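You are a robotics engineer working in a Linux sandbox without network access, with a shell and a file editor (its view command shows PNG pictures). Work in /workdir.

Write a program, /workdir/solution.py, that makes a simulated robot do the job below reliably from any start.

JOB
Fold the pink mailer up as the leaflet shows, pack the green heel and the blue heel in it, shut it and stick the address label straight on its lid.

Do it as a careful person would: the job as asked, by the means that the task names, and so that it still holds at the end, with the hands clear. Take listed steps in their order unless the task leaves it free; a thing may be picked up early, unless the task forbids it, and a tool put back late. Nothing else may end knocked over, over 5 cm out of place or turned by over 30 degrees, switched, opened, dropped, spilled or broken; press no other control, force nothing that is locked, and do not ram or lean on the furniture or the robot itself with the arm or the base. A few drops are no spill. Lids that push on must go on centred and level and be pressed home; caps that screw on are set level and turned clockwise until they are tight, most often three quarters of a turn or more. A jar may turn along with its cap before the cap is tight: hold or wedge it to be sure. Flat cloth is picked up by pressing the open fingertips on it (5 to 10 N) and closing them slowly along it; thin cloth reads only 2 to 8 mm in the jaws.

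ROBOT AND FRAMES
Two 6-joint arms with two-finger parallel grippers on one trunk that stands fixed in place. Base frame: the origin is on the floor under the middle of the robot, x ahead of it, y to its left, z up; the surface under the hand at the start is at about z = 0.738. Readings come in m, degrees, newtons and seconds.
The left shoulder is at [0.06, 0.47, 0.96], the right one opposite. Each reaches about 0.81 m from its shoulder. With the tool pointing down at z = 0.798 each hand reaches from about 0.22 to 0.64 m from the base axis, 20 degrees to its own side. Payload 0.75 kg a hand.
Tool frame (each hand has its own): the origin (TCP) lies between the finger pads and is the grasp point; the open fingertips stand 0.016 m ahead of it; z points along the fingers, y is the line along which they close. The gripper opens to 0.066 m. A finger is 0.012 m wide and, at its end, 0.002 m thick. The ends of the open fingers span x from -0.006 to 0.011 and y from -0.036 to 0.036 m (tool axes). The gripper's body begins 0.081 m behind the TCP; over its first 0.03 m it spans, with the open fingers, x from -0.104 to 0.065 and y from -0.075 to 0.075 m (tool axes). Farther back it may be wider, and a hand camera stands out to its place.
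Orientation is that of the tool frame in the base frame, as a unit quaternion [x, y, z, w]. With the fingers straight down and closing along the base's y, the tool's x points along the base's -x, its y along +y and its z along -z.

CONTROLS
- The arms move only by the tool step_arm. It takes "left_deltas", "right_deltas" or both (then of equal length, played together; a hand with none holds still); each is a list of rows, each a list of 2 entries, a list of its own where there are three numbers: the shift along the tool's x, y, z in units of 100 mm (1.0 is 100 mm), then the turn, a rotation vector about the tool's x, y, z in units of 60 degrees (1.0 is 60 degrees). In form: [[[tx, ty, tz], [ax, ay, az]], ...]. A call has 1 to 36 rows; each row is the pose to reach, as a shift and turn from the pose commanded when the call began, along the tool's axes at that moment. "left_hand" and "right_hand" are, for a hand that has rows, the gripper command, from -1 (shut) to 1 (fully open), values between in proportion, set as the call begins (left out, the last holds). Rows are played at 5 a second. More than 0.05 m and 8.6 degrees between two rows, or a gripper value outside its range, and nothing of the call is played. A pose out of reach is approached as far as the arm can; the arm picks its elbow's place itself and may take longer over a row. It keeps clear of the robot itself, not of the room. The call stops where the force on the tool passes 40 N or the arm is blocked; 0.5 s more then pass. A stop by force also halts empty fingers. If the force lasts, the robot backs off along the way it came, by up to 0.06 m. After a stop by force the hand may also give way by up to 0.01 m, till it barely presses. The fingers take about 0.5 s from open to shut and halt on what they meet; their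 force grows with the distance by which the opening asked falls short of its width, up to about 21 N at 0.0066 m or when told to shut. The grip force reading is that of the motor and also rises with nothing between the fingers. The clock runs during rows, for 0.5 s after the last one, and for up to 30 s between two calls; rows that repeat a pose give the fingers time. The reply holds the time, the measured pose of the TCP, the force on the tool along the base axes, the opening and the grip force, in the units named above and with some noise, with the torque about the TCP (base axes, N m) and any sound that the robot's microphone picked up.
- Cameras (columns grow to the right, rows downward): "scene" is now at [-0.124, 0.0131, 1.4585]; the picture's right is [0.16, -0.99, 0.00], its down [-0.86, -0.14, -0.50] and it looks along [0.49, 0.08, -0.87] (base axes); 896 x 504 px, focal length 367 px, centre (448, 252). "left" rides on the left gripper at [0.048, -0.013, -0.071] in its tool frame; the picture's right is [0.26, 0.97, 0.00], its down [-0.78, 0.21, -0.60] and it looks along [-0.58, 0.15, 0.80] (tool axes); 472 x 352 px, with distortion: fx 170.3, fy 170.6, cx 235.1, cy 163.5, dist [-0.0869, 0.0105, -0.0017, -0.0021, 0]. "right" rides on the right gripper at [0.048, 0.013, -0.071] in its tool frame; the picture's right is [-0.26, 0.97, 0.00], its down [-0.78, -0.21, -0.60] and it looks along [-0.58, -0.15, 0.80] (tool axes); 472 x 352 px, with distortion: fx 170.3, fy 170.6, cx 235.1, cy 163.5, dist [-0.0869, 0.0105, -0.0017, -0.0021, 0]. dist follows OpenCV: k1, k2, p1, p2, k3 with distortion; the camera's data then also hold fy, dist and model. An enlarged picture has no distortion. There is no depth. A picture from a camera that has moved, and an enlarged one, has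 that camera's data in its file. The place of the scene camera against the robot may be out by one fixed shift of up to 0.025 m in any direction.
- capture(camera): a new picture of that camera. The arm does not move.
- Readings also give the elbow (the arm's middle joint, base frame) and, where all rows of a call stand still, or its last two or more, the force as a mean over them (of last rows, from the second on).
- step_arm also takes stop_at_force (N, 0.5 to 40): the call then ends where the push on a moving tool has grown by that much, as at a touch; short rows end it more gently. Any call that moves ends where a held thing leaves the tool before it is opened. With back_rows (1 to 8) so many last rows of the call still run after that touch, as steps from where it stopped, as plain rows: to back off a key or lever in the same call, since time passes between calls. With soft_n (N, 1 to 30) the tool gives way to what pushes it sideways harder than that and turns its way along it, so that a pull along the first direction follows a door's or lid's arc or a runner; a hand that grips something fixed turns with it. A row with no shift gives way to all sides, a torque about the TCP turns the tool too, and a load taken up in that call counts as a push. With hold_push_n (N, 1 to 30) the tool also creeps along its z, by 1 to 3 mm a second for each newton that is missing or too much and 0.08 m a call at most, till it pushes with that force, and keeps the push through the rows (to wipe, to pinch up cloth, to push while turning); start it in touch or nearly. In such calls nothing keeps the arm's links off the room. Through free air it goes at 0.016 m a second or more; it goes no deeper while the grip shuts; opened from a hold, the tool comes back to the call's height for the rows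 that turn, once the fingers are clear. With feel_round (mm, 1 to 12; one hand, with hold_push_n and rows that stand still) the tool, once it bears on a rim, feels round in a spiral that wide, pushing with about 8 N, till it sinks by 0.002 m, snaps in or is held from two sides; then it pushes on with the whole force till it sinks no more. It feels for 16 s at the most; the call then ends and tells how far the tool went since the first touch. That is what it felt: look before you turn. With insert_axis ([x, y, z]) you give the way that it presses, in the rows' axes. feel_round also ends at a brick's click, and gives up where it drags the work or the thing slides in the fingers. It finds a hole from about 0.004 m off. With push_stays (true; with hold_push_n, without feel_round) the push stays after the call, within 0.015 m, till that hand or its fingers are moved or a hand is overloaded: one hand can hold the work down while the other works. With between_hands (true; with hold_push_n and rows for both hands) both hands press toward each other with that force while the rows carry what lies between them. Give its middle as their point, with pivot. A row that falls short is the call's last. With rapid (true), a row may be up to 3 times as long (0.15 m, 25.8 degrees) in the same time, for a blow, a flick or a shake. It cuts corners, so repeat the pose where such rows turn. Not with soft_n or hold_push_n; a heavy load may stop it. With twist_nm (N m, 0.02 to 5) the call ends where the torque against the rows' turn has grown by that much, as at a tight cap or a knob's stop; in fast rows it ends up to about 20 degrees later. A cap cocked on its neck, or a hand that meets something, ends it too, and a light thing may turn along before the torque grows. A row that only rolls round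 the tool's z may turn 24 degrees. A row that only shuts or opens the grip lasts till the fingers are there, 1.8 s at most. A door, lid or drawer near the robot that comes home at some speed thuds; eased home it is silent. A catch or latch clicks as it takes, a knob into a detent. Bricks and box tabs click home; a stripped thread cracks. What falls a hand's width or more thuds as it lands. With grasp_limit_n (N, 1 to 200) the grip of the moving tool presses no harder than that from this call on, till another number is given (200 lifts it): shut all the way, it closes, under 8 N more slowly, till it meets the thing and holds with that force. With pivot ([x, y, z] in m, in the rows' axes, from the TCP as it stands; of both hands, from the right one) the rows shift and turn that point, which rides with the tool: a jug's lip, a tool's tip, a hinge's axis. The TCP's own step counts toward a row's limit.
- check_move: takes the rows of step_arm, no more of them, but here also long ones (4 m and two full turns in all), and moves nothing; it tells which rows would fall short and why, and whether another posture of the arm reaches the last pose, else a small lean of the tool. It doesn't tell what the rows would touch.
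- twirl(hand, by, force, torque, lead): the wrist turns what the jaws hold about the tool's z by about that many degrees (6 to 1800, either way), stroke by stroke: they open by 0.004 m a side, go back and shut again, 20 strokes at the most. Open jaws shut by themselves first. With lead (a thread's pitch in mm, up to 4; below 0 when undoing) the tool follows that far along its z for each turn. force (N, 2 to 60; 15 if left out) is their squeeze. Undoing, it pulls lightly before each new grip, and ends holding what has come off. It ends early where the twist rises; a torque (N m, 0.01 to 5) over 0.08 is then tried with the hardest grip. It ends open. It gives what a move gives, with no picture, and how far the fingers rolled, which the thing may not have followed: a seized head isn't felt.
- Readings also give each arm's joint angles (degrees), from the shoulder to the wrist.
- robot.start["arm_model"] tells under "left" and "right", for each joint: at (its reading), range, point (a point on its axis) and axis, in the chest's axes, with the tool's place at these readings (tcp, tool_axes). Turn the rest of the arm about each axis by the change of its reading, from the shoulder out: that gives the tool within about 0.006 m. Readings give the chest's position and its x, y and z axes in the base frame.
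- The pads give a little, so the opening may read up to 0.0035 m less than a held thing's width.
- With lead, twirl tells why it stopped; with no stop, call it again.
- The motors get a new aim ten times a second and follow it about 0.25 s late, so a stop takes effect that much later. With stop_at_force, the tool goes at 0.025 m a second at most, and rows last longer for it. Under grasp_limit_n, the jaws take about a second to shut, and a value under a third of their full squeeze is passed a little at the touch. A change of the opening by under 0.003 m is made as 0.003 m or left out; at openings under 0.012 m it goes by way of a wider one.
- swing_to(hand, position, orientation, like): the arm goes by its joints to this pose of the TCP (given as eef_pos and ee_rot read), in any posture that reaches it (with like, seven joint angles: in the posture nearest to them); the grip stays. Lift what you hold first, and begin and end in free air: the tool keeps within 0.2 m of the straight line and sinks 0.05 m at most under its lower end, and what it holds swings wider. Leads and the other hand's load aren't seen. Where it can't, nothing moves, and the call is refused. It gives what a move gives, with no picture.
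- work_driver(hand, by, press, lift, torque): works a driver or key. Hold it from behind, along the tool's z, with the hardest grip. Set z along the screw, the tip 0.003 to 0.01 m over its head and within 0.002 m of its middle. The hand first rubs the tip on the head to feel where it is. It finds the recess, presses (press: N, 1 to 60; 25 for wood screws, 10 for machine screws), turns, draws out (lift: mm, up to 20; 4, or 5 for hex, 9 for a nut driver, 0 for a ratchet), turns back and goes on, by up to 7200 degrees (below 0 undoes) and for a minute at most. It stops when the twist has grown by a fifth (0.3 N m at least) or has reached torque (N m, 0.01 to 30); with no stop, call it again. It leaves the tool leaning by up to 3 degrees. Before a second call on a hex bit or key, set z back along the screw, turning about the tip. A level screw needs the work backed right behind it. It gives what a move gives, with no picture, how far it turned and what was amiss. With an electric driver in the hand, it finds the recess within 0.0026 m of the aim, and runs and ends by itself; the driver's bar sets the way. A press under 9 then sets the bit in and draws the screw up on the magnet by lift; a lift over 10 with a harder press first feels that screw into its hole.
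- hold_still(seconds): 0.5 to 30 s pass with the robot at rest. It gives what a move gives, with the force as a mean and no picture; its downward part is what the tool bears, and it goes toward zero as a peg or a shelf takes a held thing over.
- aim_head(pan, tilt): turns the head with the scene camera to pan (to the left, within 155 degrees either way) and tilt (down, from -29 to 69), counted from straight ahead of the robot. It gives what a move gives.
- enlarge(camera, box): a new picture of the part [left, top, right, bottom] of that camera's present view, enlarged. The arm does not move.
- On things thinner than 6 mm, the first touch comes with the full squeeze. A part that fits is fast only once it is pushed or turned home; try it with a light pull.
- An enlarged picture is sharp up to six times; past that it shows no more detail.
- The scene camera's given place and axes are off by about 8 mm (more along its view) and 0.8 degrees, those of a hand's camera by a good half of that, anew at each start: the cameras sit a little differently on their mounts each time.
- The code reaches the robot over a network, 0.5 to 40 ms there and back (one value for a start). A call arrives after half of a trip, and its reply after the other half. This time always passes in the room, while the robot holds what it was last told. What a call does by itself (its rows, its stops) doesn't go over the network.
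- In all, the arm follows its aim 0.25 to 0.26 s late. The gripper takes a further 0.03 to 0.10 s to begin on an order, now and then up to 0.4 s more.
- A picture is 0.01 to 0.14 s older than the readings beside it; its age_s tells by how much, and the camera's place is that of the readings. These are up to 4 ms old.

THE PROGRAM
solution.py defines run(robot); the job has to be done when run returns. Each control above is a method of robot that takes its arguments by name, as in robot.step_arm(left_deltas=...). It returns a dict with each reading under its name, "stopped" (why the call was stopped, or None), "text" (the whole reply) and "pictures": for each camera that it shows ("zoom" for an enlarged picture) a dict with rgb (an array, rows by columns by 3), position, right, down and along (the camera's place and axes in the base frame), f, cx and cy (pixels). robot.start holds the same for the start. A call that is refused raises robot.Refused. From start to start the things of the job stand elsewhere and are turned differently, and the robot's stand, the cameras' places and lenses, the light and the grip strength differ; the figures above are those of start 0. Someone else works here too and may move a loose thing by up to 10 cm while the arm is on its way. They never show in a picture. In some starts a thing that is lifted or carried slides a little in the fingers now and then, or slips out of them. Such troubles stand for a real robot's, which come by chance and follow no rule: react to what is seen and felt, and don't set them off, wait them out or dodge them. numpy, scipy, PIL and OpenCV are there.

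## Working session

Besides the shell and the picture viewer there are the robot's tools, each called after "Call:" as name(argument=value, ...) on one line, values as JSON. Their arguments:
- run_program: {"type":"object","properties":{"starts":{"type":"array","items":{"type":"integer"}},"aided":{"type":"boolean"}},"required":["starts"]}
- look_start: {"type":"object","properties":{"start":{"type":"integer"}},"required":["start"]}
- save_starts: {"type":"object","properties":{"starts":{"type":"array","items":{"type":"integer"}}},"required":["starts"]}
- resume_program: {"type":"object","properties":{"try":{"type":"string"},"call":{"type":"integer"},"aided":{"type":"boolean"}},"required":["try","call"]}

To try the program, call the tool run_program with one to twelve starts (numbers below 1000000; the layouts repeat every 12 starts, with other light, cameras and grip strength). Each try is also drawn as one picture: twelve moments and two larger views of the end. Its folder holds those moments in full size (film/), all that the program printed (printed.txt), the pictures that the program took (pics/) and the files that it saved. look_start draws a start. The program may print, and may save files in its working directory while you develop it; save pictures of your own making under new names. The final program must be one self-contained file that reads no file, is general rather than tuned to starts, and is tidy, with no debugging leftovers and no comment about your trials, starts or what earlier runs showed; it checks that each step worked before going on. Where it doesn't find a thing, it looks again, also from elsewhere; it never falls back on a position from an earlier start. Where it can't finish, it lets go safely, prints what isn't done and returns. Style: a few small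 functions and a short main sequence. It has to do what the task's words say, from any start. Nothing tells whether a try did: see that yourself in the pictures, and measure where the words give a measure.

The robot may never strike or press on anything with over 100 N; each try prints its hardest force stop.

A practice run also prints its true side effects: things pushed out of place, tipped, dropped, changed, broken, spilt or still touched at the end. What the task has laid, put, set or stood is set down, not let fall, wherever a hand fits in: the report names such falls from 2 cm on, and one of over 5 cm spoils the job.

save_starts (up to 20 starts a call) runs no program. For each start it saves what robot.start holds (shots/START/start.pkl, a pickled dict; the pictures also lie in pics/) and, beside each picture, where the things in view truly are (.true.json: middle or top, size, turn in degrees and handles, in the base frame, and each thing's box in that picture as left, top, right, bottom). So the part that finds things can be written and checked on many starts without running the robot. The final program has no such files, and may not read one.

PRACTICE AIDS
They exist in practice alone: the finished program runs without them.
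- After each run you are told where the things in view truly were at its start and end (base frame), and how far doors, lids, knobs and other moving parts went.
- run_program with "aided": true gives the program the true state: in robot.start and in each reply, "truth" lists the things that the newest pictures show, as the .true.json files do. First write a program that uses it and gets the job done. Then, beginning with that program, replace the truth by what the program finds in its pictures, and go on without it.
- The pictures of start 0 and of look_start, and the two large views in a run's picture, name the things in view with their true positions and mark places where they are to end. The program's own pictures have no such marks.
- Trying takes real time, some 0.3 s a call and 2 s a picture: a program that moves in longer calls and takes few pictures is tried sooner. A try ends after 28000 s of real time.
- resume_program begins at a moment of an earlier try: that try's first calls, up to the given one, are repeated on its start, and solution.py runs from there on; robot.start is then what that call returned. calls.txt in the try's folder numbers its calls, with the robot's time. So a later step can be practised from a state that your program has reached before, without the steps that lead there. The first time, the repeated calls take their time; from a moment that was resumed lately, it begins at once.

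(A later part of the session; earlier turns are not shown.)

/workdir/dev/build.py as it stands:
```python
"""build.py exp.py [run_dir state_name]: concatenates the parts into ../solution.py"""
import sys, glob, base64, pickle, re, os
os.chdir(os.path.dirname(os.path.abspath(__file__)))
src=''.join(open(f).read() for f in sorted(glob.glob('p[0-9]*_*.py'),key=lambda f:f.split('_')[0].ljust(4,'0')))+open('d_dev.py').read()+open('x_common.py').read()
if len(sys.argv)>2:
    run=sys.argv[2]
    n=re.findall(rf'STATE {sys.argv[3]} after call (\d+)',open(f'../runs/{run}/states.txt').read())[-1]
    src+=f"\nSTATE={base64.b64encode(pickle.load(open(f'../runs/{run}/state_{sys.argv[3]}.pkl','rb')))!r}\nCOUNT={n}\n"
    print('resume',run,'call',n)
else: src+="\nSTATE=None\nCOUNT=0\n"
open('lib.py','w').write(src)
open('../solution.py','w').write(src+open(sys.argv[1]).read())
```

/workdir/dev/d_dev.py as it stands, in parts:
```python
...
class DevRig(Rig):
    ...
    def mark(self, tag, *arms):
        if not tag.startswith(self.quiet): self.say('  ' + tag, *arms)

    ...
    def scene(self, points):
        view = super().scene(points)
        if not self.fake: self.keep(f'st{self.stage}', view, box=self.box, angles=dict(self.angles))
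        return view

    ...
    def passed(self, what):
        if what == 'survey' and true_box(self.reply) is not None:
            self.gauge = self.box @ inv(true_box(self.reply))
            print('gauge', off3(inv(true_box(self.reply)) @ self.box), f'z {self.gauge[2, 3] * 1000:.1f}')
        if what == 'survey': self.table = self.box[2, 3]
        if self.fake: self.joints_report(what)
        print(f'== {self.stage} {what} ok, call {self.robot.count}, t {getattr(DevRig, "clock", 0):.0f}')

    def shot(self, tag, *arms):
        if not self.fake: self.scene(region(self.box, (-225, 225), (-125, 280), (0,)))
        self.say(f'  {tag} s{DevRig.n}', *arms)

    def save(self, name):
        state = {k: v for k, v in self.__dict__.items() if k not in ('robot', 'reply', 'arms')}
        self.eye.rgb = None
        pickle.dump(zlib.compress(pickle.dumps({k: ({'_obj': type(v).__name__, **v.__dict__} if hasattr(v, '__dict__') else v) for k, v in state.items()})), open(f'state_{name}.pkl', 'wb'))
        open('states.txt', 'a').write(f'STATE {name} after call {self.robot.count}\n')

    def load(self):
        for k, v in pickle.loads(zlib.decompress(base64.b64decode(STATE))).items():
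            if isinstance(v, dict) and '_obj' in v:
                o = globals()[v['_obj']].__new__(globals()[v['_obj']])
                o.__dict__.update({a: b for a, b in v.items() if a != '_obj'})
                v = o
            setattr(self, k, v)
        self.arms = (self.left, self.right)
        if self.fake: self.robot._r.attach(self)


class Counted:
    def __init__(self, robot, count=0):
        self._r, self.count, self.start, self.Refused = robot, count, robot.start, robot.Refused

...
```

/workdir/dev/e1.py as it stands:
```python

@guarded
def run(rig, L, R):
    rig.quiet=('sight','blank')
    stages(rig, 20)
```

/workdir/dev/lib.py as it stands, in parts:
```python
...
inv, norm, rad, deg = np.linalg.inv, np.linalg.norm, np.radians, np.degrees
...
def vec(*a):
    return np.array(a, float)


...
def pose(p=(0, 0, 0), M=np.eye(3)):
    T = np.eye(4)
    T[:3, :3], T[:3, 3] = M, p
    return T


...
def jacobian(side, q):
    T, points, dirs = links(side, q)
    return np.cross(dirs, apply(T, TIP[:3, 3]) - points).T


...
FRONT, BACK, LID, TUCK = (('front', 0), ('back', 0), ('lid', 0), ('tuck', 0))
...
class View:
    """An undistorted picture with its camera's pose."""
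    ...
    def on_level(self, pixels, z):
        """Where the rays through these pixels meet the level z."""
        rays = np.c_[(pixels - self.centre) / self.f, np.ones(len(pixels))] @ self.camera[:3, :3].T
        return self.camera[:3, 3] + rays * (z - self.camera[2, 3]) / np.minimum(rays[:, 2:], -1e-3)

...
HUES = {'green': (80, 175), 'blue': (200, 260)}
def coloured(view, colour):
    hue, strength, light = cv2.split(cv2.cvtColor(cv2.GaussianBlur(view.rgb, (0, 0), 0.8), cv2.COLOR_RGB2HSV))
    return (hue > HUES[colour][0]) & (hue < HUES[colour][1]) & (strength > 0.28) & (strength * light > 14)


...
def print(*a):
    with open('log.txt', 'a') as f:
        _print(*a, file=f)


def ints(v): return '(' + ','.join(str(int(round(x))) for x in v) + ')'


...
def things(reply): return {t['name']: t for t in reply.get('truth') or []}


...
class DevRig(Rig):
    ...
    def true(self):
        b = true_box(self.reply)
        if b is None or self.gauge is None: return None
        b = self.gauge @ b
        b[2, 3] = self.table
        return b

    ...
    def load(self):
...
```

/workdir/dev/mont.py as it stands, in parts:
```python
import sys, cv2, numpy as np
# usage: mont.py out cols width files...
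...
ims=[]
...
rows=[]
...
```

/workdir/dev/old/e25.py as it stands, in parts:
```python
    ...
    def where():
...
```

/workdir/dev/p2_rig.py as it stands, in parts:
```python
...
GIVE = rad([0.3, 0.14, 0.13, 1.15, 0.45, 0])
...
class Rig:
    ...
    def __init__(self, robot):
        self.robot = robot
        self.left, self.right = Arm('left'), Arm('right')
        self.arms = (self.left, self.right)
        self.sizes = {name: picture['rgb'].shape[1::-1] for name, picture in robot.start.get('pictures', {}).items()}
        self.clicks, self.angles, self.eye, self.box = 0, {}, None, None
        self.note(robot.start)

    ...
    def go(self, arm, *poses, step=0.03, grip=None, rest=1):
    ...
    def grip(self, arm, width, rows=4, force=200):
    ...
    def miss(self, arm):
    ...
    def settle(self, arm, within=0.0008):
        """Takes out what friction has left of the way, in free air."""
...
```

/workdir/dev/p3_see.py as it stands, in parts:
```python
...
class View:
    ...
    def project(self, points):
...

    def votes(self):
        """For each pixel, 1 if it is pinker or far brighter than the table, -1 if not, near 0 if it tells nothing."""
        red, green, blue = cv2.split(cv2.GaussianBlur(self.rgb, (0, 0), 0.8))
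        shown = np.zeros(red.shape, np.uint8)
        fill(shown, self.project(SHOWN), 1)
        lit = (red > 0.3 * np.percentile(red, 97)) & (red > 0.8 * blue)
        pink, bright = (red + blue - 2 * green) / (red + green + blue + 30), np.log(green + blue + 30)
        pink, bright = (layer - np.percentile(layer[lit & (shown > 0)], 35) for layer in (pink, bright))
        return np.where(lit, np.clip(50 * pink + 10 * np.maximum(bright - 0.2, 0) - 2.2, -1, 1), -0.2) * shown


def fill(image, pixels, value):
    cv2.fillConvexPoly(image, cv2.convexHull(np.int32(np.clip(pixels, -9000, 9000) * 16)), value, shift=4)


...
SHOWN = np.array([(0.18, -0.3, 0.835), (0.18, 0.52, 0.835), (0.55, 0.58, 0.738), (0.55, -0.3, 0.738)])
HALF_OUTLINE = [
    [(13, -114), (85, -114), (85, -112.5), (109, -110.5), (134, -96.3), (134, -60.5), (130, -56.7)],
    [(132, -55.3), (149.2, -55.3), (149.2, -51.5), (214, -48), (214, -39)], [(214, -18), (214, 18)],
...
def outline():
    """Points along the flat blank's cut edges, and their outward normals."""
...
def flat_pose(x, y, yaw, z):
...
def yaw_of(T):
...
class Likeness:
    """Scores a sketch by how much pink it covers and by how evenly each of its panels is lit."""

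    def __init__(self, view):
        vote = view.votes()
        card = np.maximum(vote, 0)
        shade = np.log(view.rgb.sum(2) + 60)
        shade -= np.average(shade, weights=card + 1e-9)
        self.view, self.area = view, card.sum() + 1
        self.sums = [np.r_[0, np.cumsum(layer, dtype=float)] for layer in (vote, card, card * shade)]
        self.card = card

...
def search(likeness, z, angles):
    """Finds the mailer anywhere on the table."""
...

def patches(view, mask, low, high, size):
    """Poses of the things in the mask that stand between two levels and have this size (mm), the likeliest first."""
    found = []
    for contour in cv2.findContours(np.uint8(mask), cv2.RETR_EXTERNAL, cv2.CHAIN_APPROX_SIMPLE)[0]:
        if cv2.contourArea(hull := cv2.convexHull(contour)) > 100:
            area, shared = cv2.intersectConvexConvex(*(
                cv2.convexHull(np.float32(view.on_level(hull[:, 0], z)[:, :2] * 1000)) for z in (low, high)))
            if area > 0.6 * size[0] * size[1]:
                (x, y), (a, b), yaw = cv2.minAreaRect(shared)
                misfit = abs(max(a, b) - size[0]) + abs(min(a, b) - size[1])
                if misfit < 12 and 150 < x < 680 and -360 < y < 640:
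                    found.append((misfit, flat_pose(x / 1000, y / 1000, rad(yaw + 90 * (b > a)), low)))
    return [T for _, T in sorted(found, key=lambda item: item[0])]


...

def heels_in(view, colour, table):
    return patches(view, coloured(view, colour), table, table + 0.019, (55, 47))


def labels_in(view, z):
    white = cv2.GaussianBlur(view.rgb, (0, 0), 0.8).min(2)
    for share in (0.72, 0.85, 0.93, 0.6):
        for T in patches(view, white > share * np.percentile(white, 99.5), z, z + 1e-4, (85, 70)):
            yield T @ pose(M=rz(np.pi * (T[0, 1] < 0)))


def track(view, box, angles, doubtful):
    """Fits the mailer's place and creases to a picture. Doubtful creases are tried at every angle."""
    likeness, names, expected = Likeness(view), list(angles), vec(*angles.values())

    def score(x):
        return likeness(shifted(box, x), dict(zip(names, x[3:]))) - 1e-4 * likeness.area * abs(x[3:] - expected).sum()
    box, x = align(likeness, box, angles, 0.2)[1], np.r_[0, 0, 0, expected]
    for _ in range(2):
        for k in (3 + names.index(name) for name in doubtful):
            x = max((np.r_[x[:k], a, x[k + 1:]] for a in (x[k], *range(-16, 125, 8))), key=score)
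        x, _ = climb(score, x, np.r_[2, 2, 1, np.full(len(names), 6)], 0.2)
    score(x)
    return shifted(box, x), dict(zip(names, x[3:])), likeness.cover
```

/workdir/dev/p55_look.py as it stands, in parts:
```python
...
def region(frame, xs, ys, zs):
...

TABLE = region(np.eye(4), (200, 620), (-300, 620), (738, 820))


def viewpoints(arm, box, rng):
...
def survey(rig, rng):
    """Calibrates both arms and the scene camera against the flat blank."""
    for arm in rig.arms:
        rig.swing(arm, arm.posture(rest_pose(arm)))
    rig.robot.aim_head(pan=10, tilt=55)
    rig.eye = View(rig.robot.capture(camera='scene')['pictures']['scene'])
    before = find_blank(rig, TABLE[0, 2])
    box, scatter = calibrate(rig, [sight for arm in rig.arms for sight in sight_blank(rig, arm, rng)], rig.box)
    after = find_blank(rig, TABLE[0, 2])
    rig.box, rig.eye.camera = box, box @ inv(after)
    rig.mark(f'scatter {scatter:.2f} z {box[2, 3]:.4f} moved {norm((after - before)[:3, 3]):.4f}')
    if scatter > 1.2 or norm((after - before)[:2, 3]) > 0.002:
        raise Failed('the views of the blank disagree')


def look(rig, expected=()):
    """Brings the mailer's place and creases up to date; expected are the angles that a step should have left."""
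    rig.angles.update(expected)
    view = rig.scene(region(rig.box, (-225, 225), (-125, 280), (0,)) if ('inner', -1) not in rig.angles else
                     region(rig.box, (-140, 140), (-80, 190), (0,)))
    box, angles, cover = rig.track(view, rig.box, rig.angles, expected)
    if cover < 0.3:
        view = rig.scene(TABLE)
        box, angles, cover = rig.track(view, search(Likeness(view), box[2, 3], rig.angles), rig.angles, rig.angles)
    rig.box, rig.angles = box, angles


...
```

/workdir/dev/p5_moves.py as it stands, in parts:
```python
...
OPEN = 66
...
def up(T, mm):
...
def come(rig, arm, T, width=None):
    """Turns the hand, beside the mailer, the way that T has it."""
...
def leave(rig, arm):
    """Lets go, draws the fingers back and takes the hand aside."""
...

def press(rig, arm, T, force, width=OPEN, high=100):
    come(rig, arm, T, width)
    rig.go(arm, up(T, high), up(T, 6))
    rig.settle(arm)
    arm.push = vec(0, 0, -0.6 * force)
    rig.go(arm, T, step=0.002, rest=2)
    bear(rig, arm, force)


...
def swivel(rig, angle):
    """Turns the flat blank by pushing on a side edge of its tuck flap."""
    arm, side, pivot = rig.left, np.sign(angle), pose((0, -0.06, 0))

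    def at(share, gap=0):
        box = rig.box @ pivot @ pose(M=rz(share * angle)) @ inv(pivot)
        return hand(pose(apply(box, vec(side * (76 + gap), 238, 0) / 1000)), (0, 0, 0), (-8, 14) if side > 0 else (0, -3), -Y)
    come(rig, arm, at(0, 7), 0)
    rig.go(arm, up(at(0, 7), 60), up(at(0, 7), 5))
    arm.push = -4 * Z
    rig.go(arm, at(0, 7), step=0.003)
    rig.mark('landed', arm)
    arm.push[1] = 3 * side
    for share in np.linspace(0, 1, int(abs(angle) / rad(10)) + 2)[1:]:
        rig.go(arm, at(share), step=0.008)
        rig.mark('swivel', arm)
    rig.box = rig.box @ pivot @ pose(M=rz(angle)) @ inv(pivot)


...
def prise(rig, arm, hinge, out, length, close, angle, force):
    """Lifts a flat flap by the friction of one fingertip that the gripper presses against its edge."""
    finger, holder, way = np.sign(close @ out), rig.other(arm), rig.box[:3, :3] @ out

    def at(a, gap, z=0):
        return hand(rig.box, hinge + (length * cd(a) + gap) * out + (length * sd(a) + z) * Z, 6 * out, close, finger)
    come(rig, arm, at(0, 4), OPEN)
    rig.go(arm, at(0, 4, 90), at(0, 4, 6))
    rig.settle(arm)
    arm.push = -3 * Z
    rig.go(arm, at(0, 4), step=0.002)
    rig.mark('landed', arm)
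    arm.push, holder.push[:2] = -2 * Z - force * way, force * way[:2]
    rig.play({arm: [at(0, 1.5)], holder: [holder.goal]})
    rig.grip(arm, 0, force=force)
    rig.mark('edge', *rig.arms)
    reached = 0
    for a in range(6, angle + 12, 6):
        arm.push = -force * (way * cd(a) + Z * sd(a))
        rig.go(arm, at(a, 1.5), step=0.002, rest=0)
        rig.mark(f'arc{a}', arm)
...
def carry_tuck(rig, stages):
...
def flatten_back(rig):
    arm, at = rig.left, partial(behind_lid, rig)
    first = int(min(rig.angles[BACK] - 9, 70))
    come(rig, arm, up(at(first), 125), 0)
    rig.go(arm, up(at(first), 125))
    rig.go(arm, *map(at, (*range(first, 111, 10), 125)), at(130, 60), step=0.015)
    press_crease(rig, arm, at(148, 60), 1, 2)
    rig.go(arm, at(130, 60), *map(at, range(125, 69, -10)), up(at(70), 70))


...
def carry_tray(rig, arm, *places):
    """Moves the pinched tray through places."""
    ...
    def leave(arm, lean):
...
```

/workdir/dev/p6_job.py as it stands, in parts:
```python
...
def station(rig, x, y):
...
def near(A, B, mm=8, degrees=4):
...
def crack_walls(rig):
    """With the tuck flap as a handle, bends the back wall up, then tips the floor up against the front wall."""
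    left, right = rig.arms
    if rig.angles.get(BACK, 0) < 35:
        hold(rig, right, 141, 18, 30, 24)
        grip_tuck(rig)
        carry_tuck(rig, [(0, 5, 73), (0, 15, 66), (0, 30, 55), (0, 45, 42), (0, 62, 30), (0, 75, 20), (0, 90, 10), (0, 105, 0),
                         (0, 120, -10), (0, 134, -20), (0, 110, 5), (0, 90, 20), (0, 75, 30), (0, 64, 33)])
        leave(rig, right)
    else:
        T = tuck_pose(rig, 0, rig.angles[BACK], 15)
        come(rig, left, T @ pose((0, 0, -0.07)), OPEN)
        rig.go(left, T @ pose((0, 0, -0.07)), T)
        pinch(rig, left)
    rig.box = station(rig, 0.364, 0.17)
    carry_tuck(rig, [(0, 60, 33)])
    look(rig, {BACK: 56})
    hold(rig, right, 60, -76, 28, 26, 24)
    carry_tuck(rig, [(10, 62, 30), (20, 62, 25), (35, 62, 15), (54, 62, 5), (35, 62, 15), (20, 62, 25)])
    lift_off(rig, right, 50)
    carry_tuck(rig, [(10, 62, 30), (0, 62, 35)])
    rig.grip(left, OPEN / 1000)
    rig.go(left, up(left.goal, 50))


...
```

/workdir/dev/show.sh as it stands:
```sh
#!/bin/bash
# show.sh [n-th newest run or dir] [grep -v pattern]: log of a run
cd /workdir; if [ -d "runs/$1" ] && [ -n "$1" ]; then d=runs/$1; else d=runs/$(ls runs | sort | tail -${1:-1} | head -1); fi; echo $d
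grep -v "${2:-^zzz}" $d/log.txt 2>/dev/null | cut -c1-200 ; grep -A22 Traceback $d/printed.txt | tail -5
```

View /workdir/pics/m.png

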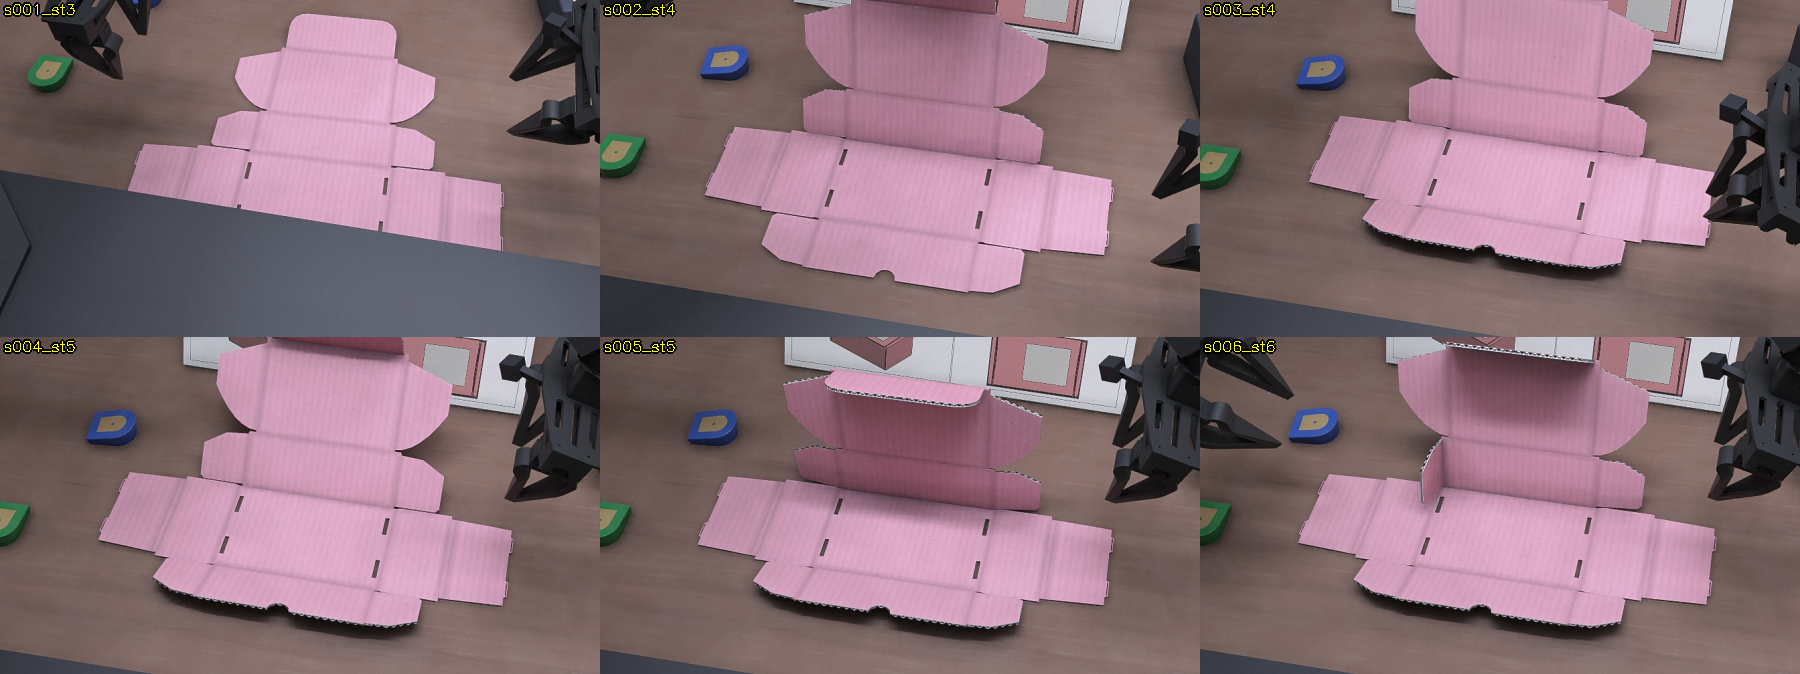

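```bash
cd /workdir/dev; cat > ed.py <<'EOF'
def sub(f,*pairs):
    s=open(f).read()
    for a,b in zip(pairs[::2],pairs[1::2]):
        assert a in s,(f,a)
        s=s.replace(a,b)
    open(f,'w').write(s)
def cut(f,a,b,new):
    s=open(f).read(); i=s.index(a); j=s.index(b,i+1) if b else len(s)
    open(f,'w').write(s[:i]+new+s[j:])
EOF
python3 - <<'EOF'
from ed import *
cut('p3_see.py','    def votes(self)','def fill(','''    def within(self, points):
        mask = np.zeros(self.rgb.shape[:2], np.uint8)
        fill(mask, self.project(points), 1)
        return mask > 0

    def votes(self, backdrop=None):
        """For each pixel, 1 if it is pinker or far brighter than the table, -1 if not, near 0 if it tells nothing.

        In front of the leaflet, only what differs from the backdrop picture counts as card.
        """
        rgb, shown = cv2.GaussianBlur(self.rgb, (0, 0), 0.8), self.within(SHOWN)
        red, green, blue = cv2.split(rgb)
        lit = (red > 0.3 * np.percentile(red[shown], 97)) & (red > 0.8 * blue)
        pink, bright = (layer - np.percentile(layer[lit & shown], 35) for layer in (pinkness(rgb), np.log(green + blue + 30)))
        vote = 50 * pink + 10 * np.maximum(bright - 0.2, 0)
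        if backdrop:
            was, behind = cv2.GaussianBlur(backdrop.rgb, (0, 0), 0.8), self.within(BEHIND)
            pinker = pinkness(rgb) - np.minimum(pinkness(was), np.percentile(pinkness(was)[behind], 75))
            vote, shown = np.where(behind, np.minimum(50 * pinker, abs(rgb - was).max(2) / 6), vote), shown | behind
        return np.where(lit, np.clip(vote - 2.2, -1, 1), -0.2) * shown


def pinkness(rgb):
    return rgb @ np.float32([1, -2, 1]) / (rgb.sum(2) + 30)


''')
sub('p3_see.py',"HALF_OUTLINE = [\n","BEHIND = np.array([(x, y, 0.738) for x in (0.55, 0.9) for y in (-0.3, 0.58)])\nHALF_OUTLINE = [\n",
"""    def __init__(self, view):
        vote = view.votes()""","""    def __init__(self, view, backdrop=None):
        vote = view.votes(backdrop)""",
"def track(view, box, angles, doubtful):","def track(likeness, box, angles, doubtful):",
"likeness, names, expected = Likeness(view), list(angles)","names, expected = list(angles)")
cut('p55_look.py',"    view = rig.scene(region(rig.box, (-225, 225)","    rig.box, rig.angles = box, angles",'''    box, angles, cover = rig.track(Likeness(rig.scene(BENCH), rig.backdrop), rig.box, rig.angles, expected)
    if cover < 0.3:
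        likeness = Likeness(rig.scene(TABLE))
        box, angles, cover = rig.track(likeness, search(likeness, box[2, 3], rig.angles), rig.angles, rig.angles)
''')
sub('p55_look.py',"(738, 820))\n","(738, 820))\nBENCH = np.array([(0.24, -0.12, 0.74), (0.3, 0.42, 0.74), (0.52, 0.22, 0.94)])\n",
"    rig.box, rig.eye.camera = box, box @ inv(after)\n","    rig.box, rig.eye.camera = box, box @ inv(after)\n    rig.backdrop = rig.scene(BENCH)\n")
sub('p2_rig.py',"self.eye, self.box = 0, {}, None, None","self.eye, self.backdrop, self.box = 0, {}, None, None, None")
sub('d_dev.py',"self.scene(region(self.box, (-225, 225), (-125, 280), (0,)))","self.scene(BENCH)",
"        self.eye.rgb = None\n","        self.eye.rgb = None\n        state['backdrop'] = {'_obj': 'View', **self.backdrop.__dict__, 'rgb': cv2.imencode('.jpg', self.backdrop.rgb.astype(np.uint8), [1, 97])[1]}\n",
"        self.arms = (self.left, self.right)\n","        self.arms = (self.left, self.right)\n        self.backdrop.rgb = np.float32(cv2.imdecode(self.backdrop.rgb, 1))\n        cv2.imwrite('backdrop.png', self.backdrop.rgb[..., ::-1].astype(np.uint8))\n",
"if what == 'survey': self.table = self.box[2, 3]","if what == 'survey': self.table = self.box[2, 3]; cv2.imwrite('backdrop.png', self.backdrop.rgb[..., ::-1].astype(np.uint8))")
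sub('p5_moves.py','''def press(rig, arm, T''','''def land(rig, arm, T):
    """Sets a fingertip lightly on the table."""
    rig.go(arm, up(T, 6))
    rig.settle(arm)
    for force in (3, 5, 7, 9):
        arm.push = -force * Z
        rig.go(arm, T, step=0.002, rest=2)
        if rig.miss(arm)[2] < 0.0013:
            break
    rig.mark(f'landed{force}', arm)
    arm.offset[2] -= (force - 3) * GIVE @ jacobian(arm.side, arm.q)[2] ** 2
    arm.push = -3 * Z


def press(rig, arm, T''',
'''    rig.go(arm, up(at(0, 7), 60), up(at(0, 7), 5))
    arm.push = -4 * Z
    rig.go(arm, at(0, 7), step=0.003)
    rig.mark('landed', arm)
    arm.push[1] = 3 * side
''','''    rig.go(arm, up(at(0, 7), 60), rest=0)
    land(rig, arm, at(0, 7))
    arm.push = vec(0, 3 * side, -4)
''','''    rig.go(arm, at(0, 4, 90), at(0, 4, 6))
    rig.settle(arm)
    arm.push = -3 * Z
    rig.go(arm, at(0, 4), step=0.002)
    rig.mark('landed', arm)
''','''    rig.go(arm, at(0, 10, 90), at(0, 10, 20), rest=0)
    land(rig, arm, at(0, 5))
''','''    come(rig, arm, up(at(first), 125), 0)
    rig.go(arm, up(at(first), 125))
''','''    round_the_wing = [pose(rig.box[:3, :3] @ vec(*p) / 1000) @ at(first) for p in ((-180, 30, 70), (-30, 30, 25))]
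    come(rig, arm, round_the_wing[0], 0)
    rig.go(arm, *round_the_wing)
''',"*map(at, range(125, 69, -10)), up(at(70), 70))","*map(at, range(125, 69, -10)), pose(-0.19 * rig.box[:3, 0]) @ up(at(66), 20))")
sub('p6_job.py',"    rig.box = station(rig, 0.364, 0.17)\n","    rig.box = station(rig, 0.356, 0.175)\n",
'''    carry_tuck(rig, [(10, 62, 30), (0, 62, 35)])
    rig.grip(left, OPEN / 1000)
''','''    carry_tuck(rig, [(10, 62, 35), (0, 62, 45)])
    leave(rig, right)
    for _ in range(3):
        look(rig, {FRONT: 20})
        if near(rig.box, station(rig, 0.364, 0.175), 4, 90):
            break
        carry_tray(rig, left, station(rig, 0.364, 0.175))
    rig.grip(left, OPEN / 1000)
''')
EOF
python3 build.py e1.py
```

```text
(no output)
```

Call:
run_program(starts=[11], aided=true)

```text
start 11: the program ran to its end; ended at 94 s after 61 calls; force stops 0; side effects: none; picture: runs/083_start11/film.png
truly, at the start (base frame, m): pink mailer middle [0.337, 0.186, 0.733], turned -118.0 degrees; green heel middle [0.36, 0.471, 0.741], turned 0.0 degrees; pink mailer inside top [0.34, 0.184, 0.735], turned -118.0 degrees; blue heel middle [0.436, 0.503, 0.741], turned 100.0 degrees; address label middle [0.438, -0.143, 0.807], turned -79.0 degrees; pink mailer right wall top middle [0.264, 0.052, 0.733], turned to 0.0 degrees (shut 90.0, open 0.0); pink mailer right outer wall middle [0.28, 0.081, 0.733], turned to -0.0 degrees (shut 90.0, open 0.0); pink mailer right inner wall middle [0.249, 0.022, 0.733], turned to 0.0 degrees (shut 90.0, open 0.0); pink mailer right back ear middle [0.358, 0.051, 0.733], turned to 0.0 degrees (shut 90.0, open 0.0); pink mailer right front ear middle [0.212, 0.13, 0.733], turned to -0.0 degrees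 (shut 90.0, open 0.0); pink mailer back wall middle [0.411, 0.146, 0.733], turned to -0.0 degrees (shut 90.0, open 0.0); pink mailer right lid wing middle [0.437, 0.019, 0.733], turned to 0.0 degrees (shut 90.0, open 0.0); pink mailer front wall middle [0.262, 0.226, 0.733], turned to 0.0 degrees (shut 90.0, open 0.0); pink mailer lid middle [0.484, 0.107, 0.733], turned to -0.0 degrees (shut 90.0, open 0.0); pink mailer left front ear middle [0.315, 0.321, 0.733], turned to -0.0 degrees (shut 90.0, open 0.0); pink mailer left inner wall middle [0.425, 0.35, 0.733], turned to 0.0 degrees (shut 90.0, open 0.0)
truly, at the end (base frame, m): pink mailer middle [0.337, 0.186, 0.733], turned -118.0 degrees; green heel middle [0.36, 0.471, 0.741], turned 0.0 degrees; pink mailer inside top [0.34, 0.184, 0.735], turned -118.0 degrees; blue heel middle [0.436, 0.503, 0.741], turned 100.0 degrees; address label middle [0.438, -0.143, 0.807], turned -79.0 degrees; long divider middle [0.389, -0.403, 0.749], turned 1.0 degrees; long divider middle [0.389, -0.373, 0.749], turned 1.0 degrees; short divider middle [0.39, -0.433, 0.749], turned 1.0 degrees; short divider middle [0.39, -0.463, 0.749], turned 1.0 degrees; medium bare heel middle [0.272, -0.3, 0.741], turned 71.0 degrees; divider rack middle [0.39, -0.418, 0.739], turned -89.0 degrees; large bare heel middle [0.377, -0.298, 0.743], turned -74.0 degrees; pink mailer back wall middle [0.411, 0.146, 0.733], turned to -0.0 degrees (shut 90.0, open 0.0); pink mailer right outer wall middle [0.28, 0.081, 0.733], turned to -0.0 degrees (shut 90.0, open 0.0); pink mailer right back ear middle [0.358, 0.051, 0.733], turned to 0.0 degrees (shut 90.0, open 0.0); pink mailer front wall middle [0.262, 0.226, 0.733], turned to 0.0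 degrees (shut 90.0, open 0.0)
truly, parts that move: pink mailer right wall top turns from 90 (shut) to 0 (open) degrees: 0 at the start, 0 to 0 on the way, 0 at the end; pink mailer right outer wall turns from 90 (shut) to 0 (open) degrees: -0 at the start, -0 to -0 on the way, -0 at the end; pink mailer right inner wall turns from 90 (shut) to 0 (open) degrees: 0 at the start, 0 to 0 on the way, 0 at the end; pink mailer right back ear turns from 90 (shut) to 0 (open) degrees: 0 at the start, 0 to 0 on the way, 0 at the end; pink mailer right front ear turns from 90 (shut) to 0 (open) degrees: -0 at the start, -0 to -0 on the way, -0 at the end; pink mailer back wall turns from 90 (shut) to 0 (open) degrees: -0 at the start, -0 to -0 on the way, -0 at the end; pink mailer right lid wing turns from 90 (shut) to 0 (open) degrees: 0 at the start, 0 to 0 on the way, 0 at the end; pink mailer front wall turns from 90 (shut) to 0 (open) degrees: 0 at the start, 0 to 0 on the way, 0 at the end
```

```bash
cd /workdir; dev/show.sh
```

```text
runs/083_start11
  scatter 0.30 z 0.7335 moved 0.0001 | 
gauge -2.7 0.0 0.5 z 2.0
== 0 survey ok, call 49, t 82
FAILED the blue heel is not in sight
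  failed s14 | l (39,11,297) m(1,0,1) F(-3,-7,-4) w66.0 g0.0 | r (531,241,276) m(-8,1,10) F(-4,4,1) w66.0 g0.1 |  | off 0.3 -0.4 -0.0
```

```bash
cd /workdir; ls runs/083_start11/*.png | xargs -n1 basename | tr '\n' ' '; python3 dev/mont.py pics/m.png 2 896 runs/083_start11/{s007*,s009*,s011*,backdrop}.png; grep -c . runs/083_start11/calls.txt; python3 -c "
import pickle
for t in pickle.load(open('runs/083_start11/s004_st0.pkl','rb'))['truth'][:3]: print(t)"
```

```text
backdrop.png film.png s001_st0.png s002_st0.png s003_st0.png s004_st0.png s005_st0.png s006_st1.png s007_st1.png s008_st1.png s009_st1_left.png s010_st1.png s011_st1_left.png s012_st1.png s013_st1_left.png s014_st1.png 61
{'name': 'pink mailer', 'centre': [0.337, 0.186, 0.733], 'size': [0.176, 0.108, 0.003], 'yaw': -118.0, 'tilt': 0, 'foot_top_z': [0.732, 0.735]}
{'name': 'green heel', 'centre': [0.36, 0.471, 0.741], 'size': [0.055, 0.047, 0.019], 'yaw': 0.0, 'tilt': 0, 'foot_top_z': [0.732, 0.751]}
{'name': 'pink mailer inside', 'top': [0.34, 0.184, 0.735], 'size': [0.132, 0.081], 'yaw': -118.0}
```

View /workdir/pics/m.png

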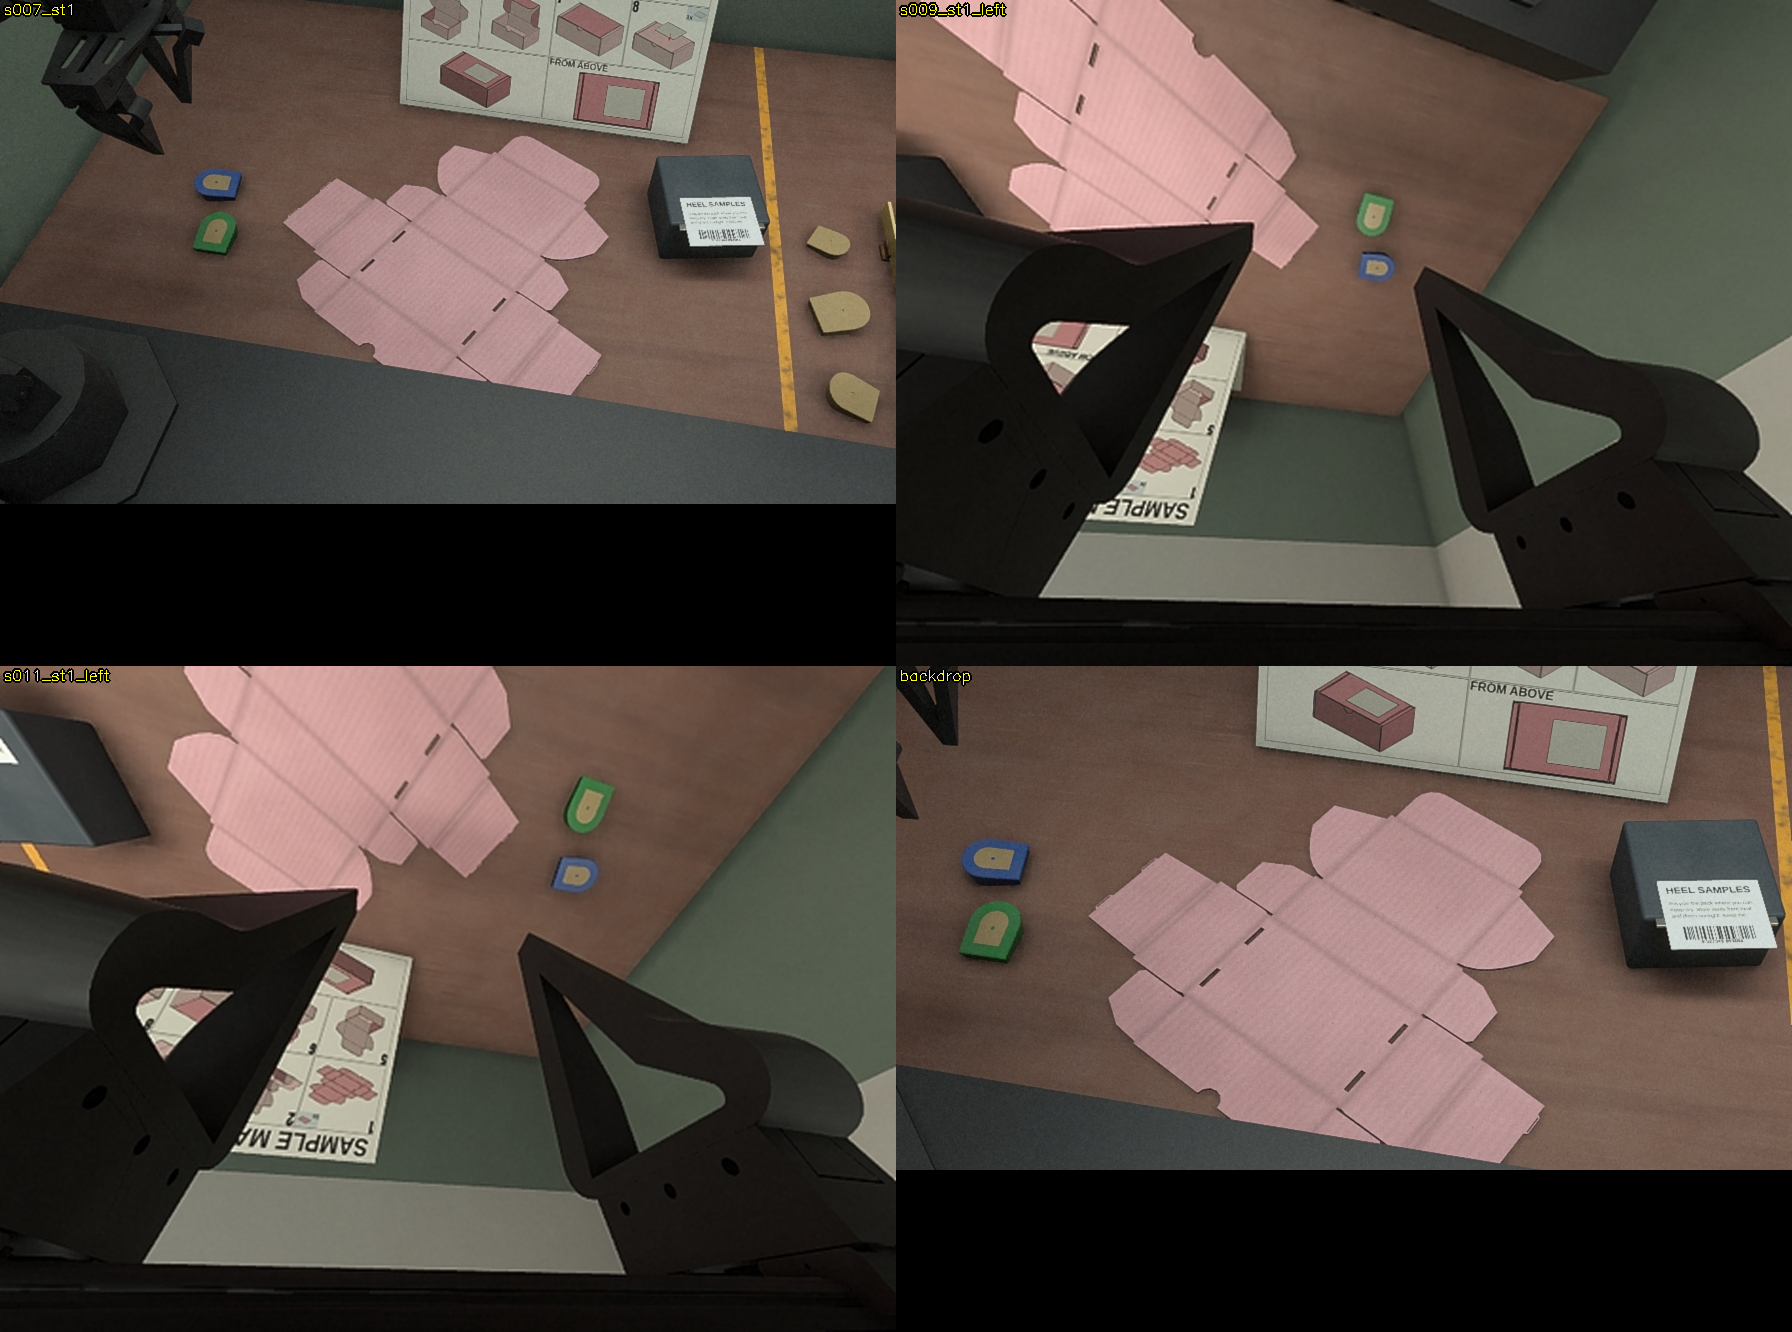

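```bash
cd /workdir/dev; python3 - <<'EOF'
import json,glob,collections
c=collections.defaultdict(set)
for f in glob.glob('../shots/*/pics/*.true.json'):
    d=json.load(open(f)); d=d if isinstance(d,list) else d.get('things',d)
    for x in d:
        if x['name'] in('green heel','blue heel','address label','pink mailer','label feeder') or ('heel' in x['name'] and 'bare' not in x['name']): c[x['name'],tuple(x['size'])].add(int(f.split('/')[2]))
        if 'centre' in x and -.33<x['centre'][1] and not any(k in x['name'] for k in ('mailer','green heel','blue heel','label')): c[x['name'],tuple(x['centre'][:2])].add(int(f.split('/')[2])%12)
for k in sorted(c): print(k,sorted(c[k]) if len(c[k])<20 else 'all')
EOF
```

```text
('address label', (0.085, 0.07, 0.0)) all
('blue heel', (0.055, 0.047, 0.019)) all
('green heel', (0.055, 0.047, 0.019)) all
('label feeder', (0.12, 0.118, 0.075)) [1, 2, 3, 7, 9, 13, 14, 19, 27, 31]
('pink mailer', (0.176, 0.108, 0.003)) all
```

```bash
cd /workdir/dev; cat > data.py <<'EOF'
from lib import *
from builtins import print
import glob,os
def load(f):
    f=f[:-4]; d=pickle.load(open(f+'.pkl','rb')); v=View.__new__(View); v.rgb=np.float32(cv2.imread(f+'.png')[...,::-1]).copy(); v.camera,v.f,v.centre=d['camera'],d['f'],d['centre']; return v,d
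def backdrop(f,v):
    b=View.__new__(View); b.__dict__.update(v.__dict__); b.rgb=np.float32(cv2.imread(os.path.dirname(f)+'/backdrop.png')[...,::-1]).copy(); return b
EOF
python3 - <<'EOF'
from data import *
for f in sorted(glob.glob('../runs/083*/s0*st1*.pkl'))[1:6:2]:
    v,d=load(f)
    for col in HUES:
        m=coloured(v,col)
        for c in cv2.findContours(np.uint8(m), cv2.RETR_EXTERNAL, cv2.CHAIN_APPROX_SIMPLE)[0]:
            if cv2.contourArea(hull := cv2.convexHull(c)) > 100:
                area, sh = cv2.intersectConvexConvex(*(cv2.convexHull(np.float32(v.on_level(hull[:, 0], z)[:, :2] * 1000)) for z in (.7335,.7525)))
                if area>500: print(f[-16:],col,round(area),[np.round(q,1) for q in cv2.minAreaRect(sh)])
EOF
```

```text
t11/s007_st1.pkl green 1792 [array([360.6, 471.8]), array([50.5, 40.5]), np.float64(1.9)]
t11/s007_st1.pkl blue 1489 [array([436.5, 505.1]), array([33.5, 50.5]), np.float64(5.6)]
009_st1_left.pkl green 1895 [array([357.6, 472.7]), array([51.6, 43.3]), np.float64(2.6)]
009_st1_left.pkl blue 1338 [array([433.7, 504.4]), array([31.1, 49.4]), np.float64(14.3)]
011_st1_left.pkl green 1855 [array([358.5, 472.5]), array([53.3, 40.6]), np.float64(3.1)]
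011_st1_left.pkl blue 1459 [array([434.5, 504.5]), array([34. , 48.2]), np.float64(14.8)]
```

```bash
cd /workdir/dev; python3 - <<'EOF'
from ed import *
cut('p3_see.py','def patches(','HUES =','''def patches(view, mask, z, size, spare=12):
    """Poses of the mask's patches and holes that have this size (mm) on the level z, the likeliest first."""
    found = []
    for contour in cv2.findContours(np.uint8(mask), cv2.RETR_LIST, cv2.CHAIN_APPROX_SIMPLE)[0]:
        if cv2.contourArea(hull := cv2.convexHull(contour)) > 60:
            (x, y), (a, b), yaw = cv2.minAreaRect(np.float32(view.on_level(hull[:, 0], z)[:, :2] * 1000))
            misfit = abs(max(a, b) - size[0]) + abs(min(a, b) - size[1])
            if misfit < spare and 150 < x < 680 and -360 < y < 600:
                found.append((misfit, flat_pose(x / 1000, y / 1000, rad(yaw + 90 * (b > a)), z)))
    return [T for _, T in sorted(found, key=lambda item: item[0])]


''')
cut('p3_see.py','def heels_in(','def labels_in','''def heels_in(view, colour, table):
    """A heel is best measured by the inlay in its top, else by its outline."""
    mask, top = coloured(view, colour), table + 0.019
    return [up(T, -19) for T in patches(view, mask, top, (36, 27), 9) or patches(view, mask, top, (57, 51), 22)]


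''')
sub('p3_see.py',"z, z + 1e-4, (85, 70)","z, (85, 70)")
EOF
python3 build.py e1.py; cat > t4.py <<'EOF'
from data import *
import sys
out=[]
for f in sorted(glob.glob(f'../runs/{sys.argv[1]}*/s*_st*.pkl')):
    v,d=load(f)
    if d['gauge'] is None or d['stage'] not in (1,13,14): continue
    tr=things(d)
    for col in HUES:
        if col+' heel' not in tr: continue
        t=tr[col+' heel']; T=d['gauge']@flat_pose(*t['centre'][:2],rad(t['yaw']),0); z=d['box'][2,3]
        a=patches(v,coloured(v,col),z+.019,(36,27),9); h=heels_in(v,col,z)
        E=inv(T)@h[0] if h else None
        out.append((f[8:11]+f.split('/')[-1][:-4],col[0],len(a),len(h),None if E is None else (round(E[0,3]*1000),round(E[1,3]*1000),round((deg(yaw_of(E))+90)%180-90))))
print(len(out)); [print(*o) for o in out if o[4] is None or o[2]!=1 or max(abs(o[4][0]),abs(o[4][1]))>3 or abs(o[4][2])>7]
E=np.array([o[4] for o in out if o[2]]); print(E.mean(0),E.std(0))
EOF
python3 t4.py 0[78]; python3 - <<'EOF'
from data import *
import json
n=0
for s in list(range(16))+list(range(17,33)):
    st=pickle.load(open(f'../shots/{s}/start.pkl','rb'))
    v=View(st['pictures']['left']); k=2
    v.rgb=cv2.resize(v.rgb,None,fx=k,fy=k,interpolation=cv2.INTER_CUBIC).clip(0,255); v.f*=k; v.centre=v.centre*k+.5
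    d=json.load(open(glob.glob(f'../shots/{s}/pics/*left*.true.json')[0])); d=d if isinstance(d,list) else d['things']
    for t in d:
        if t['name'] in ('green heel','blue heel'):
            l,tp,r,b=[int(x*k) for x in t['box']]; P=cv2.cvtColor(cv2.GaussianBlur(v.rgb,(0,0),1)[tp:b,l:r],cv2.COLOR_RGB2HSV).reshape(-1,3)
            lo,hi=HUES[t['name'].split()[0]]; Q=P[(P[:,0]>lo-10)&(P[:,0]<hi+10)&(P[:,1]>.15)]
            if len(Q)>50: print(s,t['name'][0],ints(np.median(Q,0)*(1,100,1)),end='; ')
EOF
```

```text
136
078s005_st1 g 1 1 (2, 3, -11)
078s005_st1 b 1 1 (2, -4, 3)
078s006_st1 g 1 1 (2, 3, -11)
078s006_st1 b 1 1 (2, -4, 3)
078s007_st1_left g 1 1 (2, -1, 21)
078s007_st1_left b 1 1 (-2, -4, 57)
078s008_st1 g 1 1 (2, 3, -11)
078s008_st1 b 1 1 (2, -4, 3)
078s009_st1_left b 1 1 (0, -3, 8)
078s010_st1 g 1 1 (2, 3, -11)
078s010_st1 b 1 1 (2, -4, 3)
078s011_st1 g 1 1 (2, 3, -11)
078s011_st1 b 1 1 (2, -4, 3)
078s012_st1 g 1 1 (2, 3, -11)
078s012_st1 b 1 1 (2, -4, 3)
078s013_st1_left b 1 1 (-1, -3, 8)
078s014_st1 g 1 1 (2, 3, -11)
078s014_st1 b 1 1 (2, -4, 3)
078s015_st1_left b 1 1 (0, -3, 8)
078s016_st1_left g 1 1 (4, -1, 5)
078s016_st1_left b 1 1 (0, -7, 2)
078s017_st1 b 1 1 (2, -4, 3)
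078s018_st1 g 1 1 (3, 4, -7)
078s018_st1 b 1 1 (2, -4, 3)
078s019_st1_left g 0 1 (7, 0, 0)
078s019_st1_left b 1 1 (-1, -5, 8)
078s020_st1 b 1 1 (2, -4, 3)
078s021_st1_left b 1 1 (0, -3, 8)
078s022_st1_left b 0 0 None
078s023_st1 g 0 0 None
078s023_st1 b 1 1 (2, -5, 7)
078s024_st1 g 1 1 (2, 4, -9)
078s024_st1 b 1 1 (2, -4, 3)
078s025_st1 g 1 1 (2, 4, -11)
078s025_st1 b 1 1 (2, -4, 3)
078s026_st1_left b 1 1 (-1, -4, 57)
078s027_st1 g 1 1 (2, 4, -5)
078s027_st1 b 1 1 (2, -4, 3)
078s028_st1_left b 1 1 (0, -4, 8)
078s029_st1 g 1 1 (2, 4, -3)
078s029_st1 b 1 1 (2, -4, 3)
078s030_st1 g 1 1 (2, 4, -9)
078s030_st1 b 1 1 (2, -4, 3)
078s031_st1_left b 1 1 (-1, -4, 8)
078s032_st1 g 1 1 (2, 4, -3)
078s032_st1 b 1 1 (2, -4, 3)
078s033_st1_left b 1 1 (0, -3, 8)
078s034_st1 g 0 0 None
078s034_st1 b 1 1 (2, -5, 7)
078s035_st1 g 0 1 (16, 8, -86)
078s035_st1 b 0 0 None
078s036_st1 g 0 1 (18, 8, -89)
078s036_st1 b 0 0 None
078s037_st1 g 0 1 (18, 8, -89)
078s037_st1 b 0 0 None
078s038_st1 g 0 1 (16, 8, -89)
078s038_st1 b 0 0 None
078s039_st1 g 1 1 (16, 19, 3)
078s039_st1 b 0 0 None
079s005_st1 g 1 1 (2, 3, -11)
079s005_st1 b 1 1 (2, -4, 3)
079s006_st1 g 1 1 (2, 3, -11)
079s006_st1 b 1 1 (2, -4, 3)
079s007_st1_left g 1 1 (2, -1, -66)
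079s007_st1_left b 1 1 (-1, -5, 8)
079s008_st1 g 1 1 (2, 3, -11)
079s008_st1 b 1 1 (2, -4, 3)
079s009_st1_left g 1 1 (0, 1, -11)
079s009_st1_left b 1 1 (0, -2, 8)
079s010_st1 g 1 1 (2, 3, -11)
079s010_st1 b 1 1 (2, -4, 3)
079s011_st1 g 1 1 (2, 3, -11)
079s011_st1 b 1 1 (2, -4, 3)
079s012_st1 g 1 1 (2, 3, -11)
079s012_st1 b 1 1 (2, -4, 3)
079s013_st1_left g 1 1 (2, 1, -65)
079s013_st1_left b 1 1 (0, -4, 8)
079s014_st1 g 1 1 (2, 3, -11)
079s014_st1 b 1 1 (2, -4, 3)
079s015_st1_left b 1 1 (0, -2, 8)
079s016_st1_left b 1 1 (0, -7, -2)
079s017_st1 g 0 0 None
079s017_st1 b 1 1 (2, -5, 7)
079s018_st1 g 1 1 (2, 4, -4)
079s018_st1 b 1 1 (2, -4, 3)
079s019_st1 g 1 1 (2, 4, -4)
079s019_st1 b 1 1 (2, -4, 3)
079s020_st1_left g 1 1 (2, 1, 14)
079s020_st1_left b 1 1 (-1, -5, 8)
079s021_st1 b 1 1 (2, -4, 3)
079s022_st1_left b 1 1 (0, -2, 8)
079s023_st1 g 1 1 (2, 4, -6)
079s023_st1 b 1 1 (2, -4, 3)
079s024_st1 g 1 1 (2, 4, -3)
079s024_st1 b 1 1 (2, -4, 3)
079s025_st1_left g 1 1 (1, 1, -76)
079s025_st1_left b 1 1 (-1, -4, 8)
079s026_st1 g 1 1 (2, 4, -3)
079s026_st1 b 1 1 (2, -4, 3)
079s027_st1_left b 1 1 (0, -3, 8)
079s028_st1 g 0 0 None
079s028_st1 b 1 1 (2, -5, 7)
083s006_st1 g 1 1 (-3, -4, 3)
083s006_st1 b 1 1 (-5, 4, -6)
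083s007_st1 g 1 1 (-3, -4, 5)
083s007_st1 b 1 1 (-5, 4, -6)
083s008_st1 g 1 1 (-3, -4, 5)
083s008_st1 b 1 1 (-5, 4, -6)
083s009_st1_left b 0 1 (-3, 6, 4)
083s010_st1 g 1 1 (-3, -4, 3)
083s010_st1 b 1 1 (-5, 4, -5)
083s011_st1_left g 1 1 (0, -3, 8)
083s011_st1_left b 0 1 (-6, 3, 4)
083s012_st1 g 1 1 (-3, -4, 5)
083s012_st1 b 1 1 (-5, 4, -6)
083s013_st1_left g 1 1 (-2, -5, 3)
083s013_st1_left b 0 1 (-9, 5, -7)
083s014_st1 g 1 1 (-3, -4, 3)
083s014_st1 b 1 1 (-5, 4, -5)
[ 0.9 -0.8 -0.4] [ 2.4  3.9 14.8]
0 g (124,35,150); 0 b (222,41,158); 1 g (130,22,150); Traceback (most recent call last):
  File "<stdin>", line 11, in <module>
cv2.error: OpenCV(4.12.0) /io/opencv/modules/imgproc/src/color.cpp:199: error: (-215:Assertion failed) !_src.empty() in function 'cvtColor'
```

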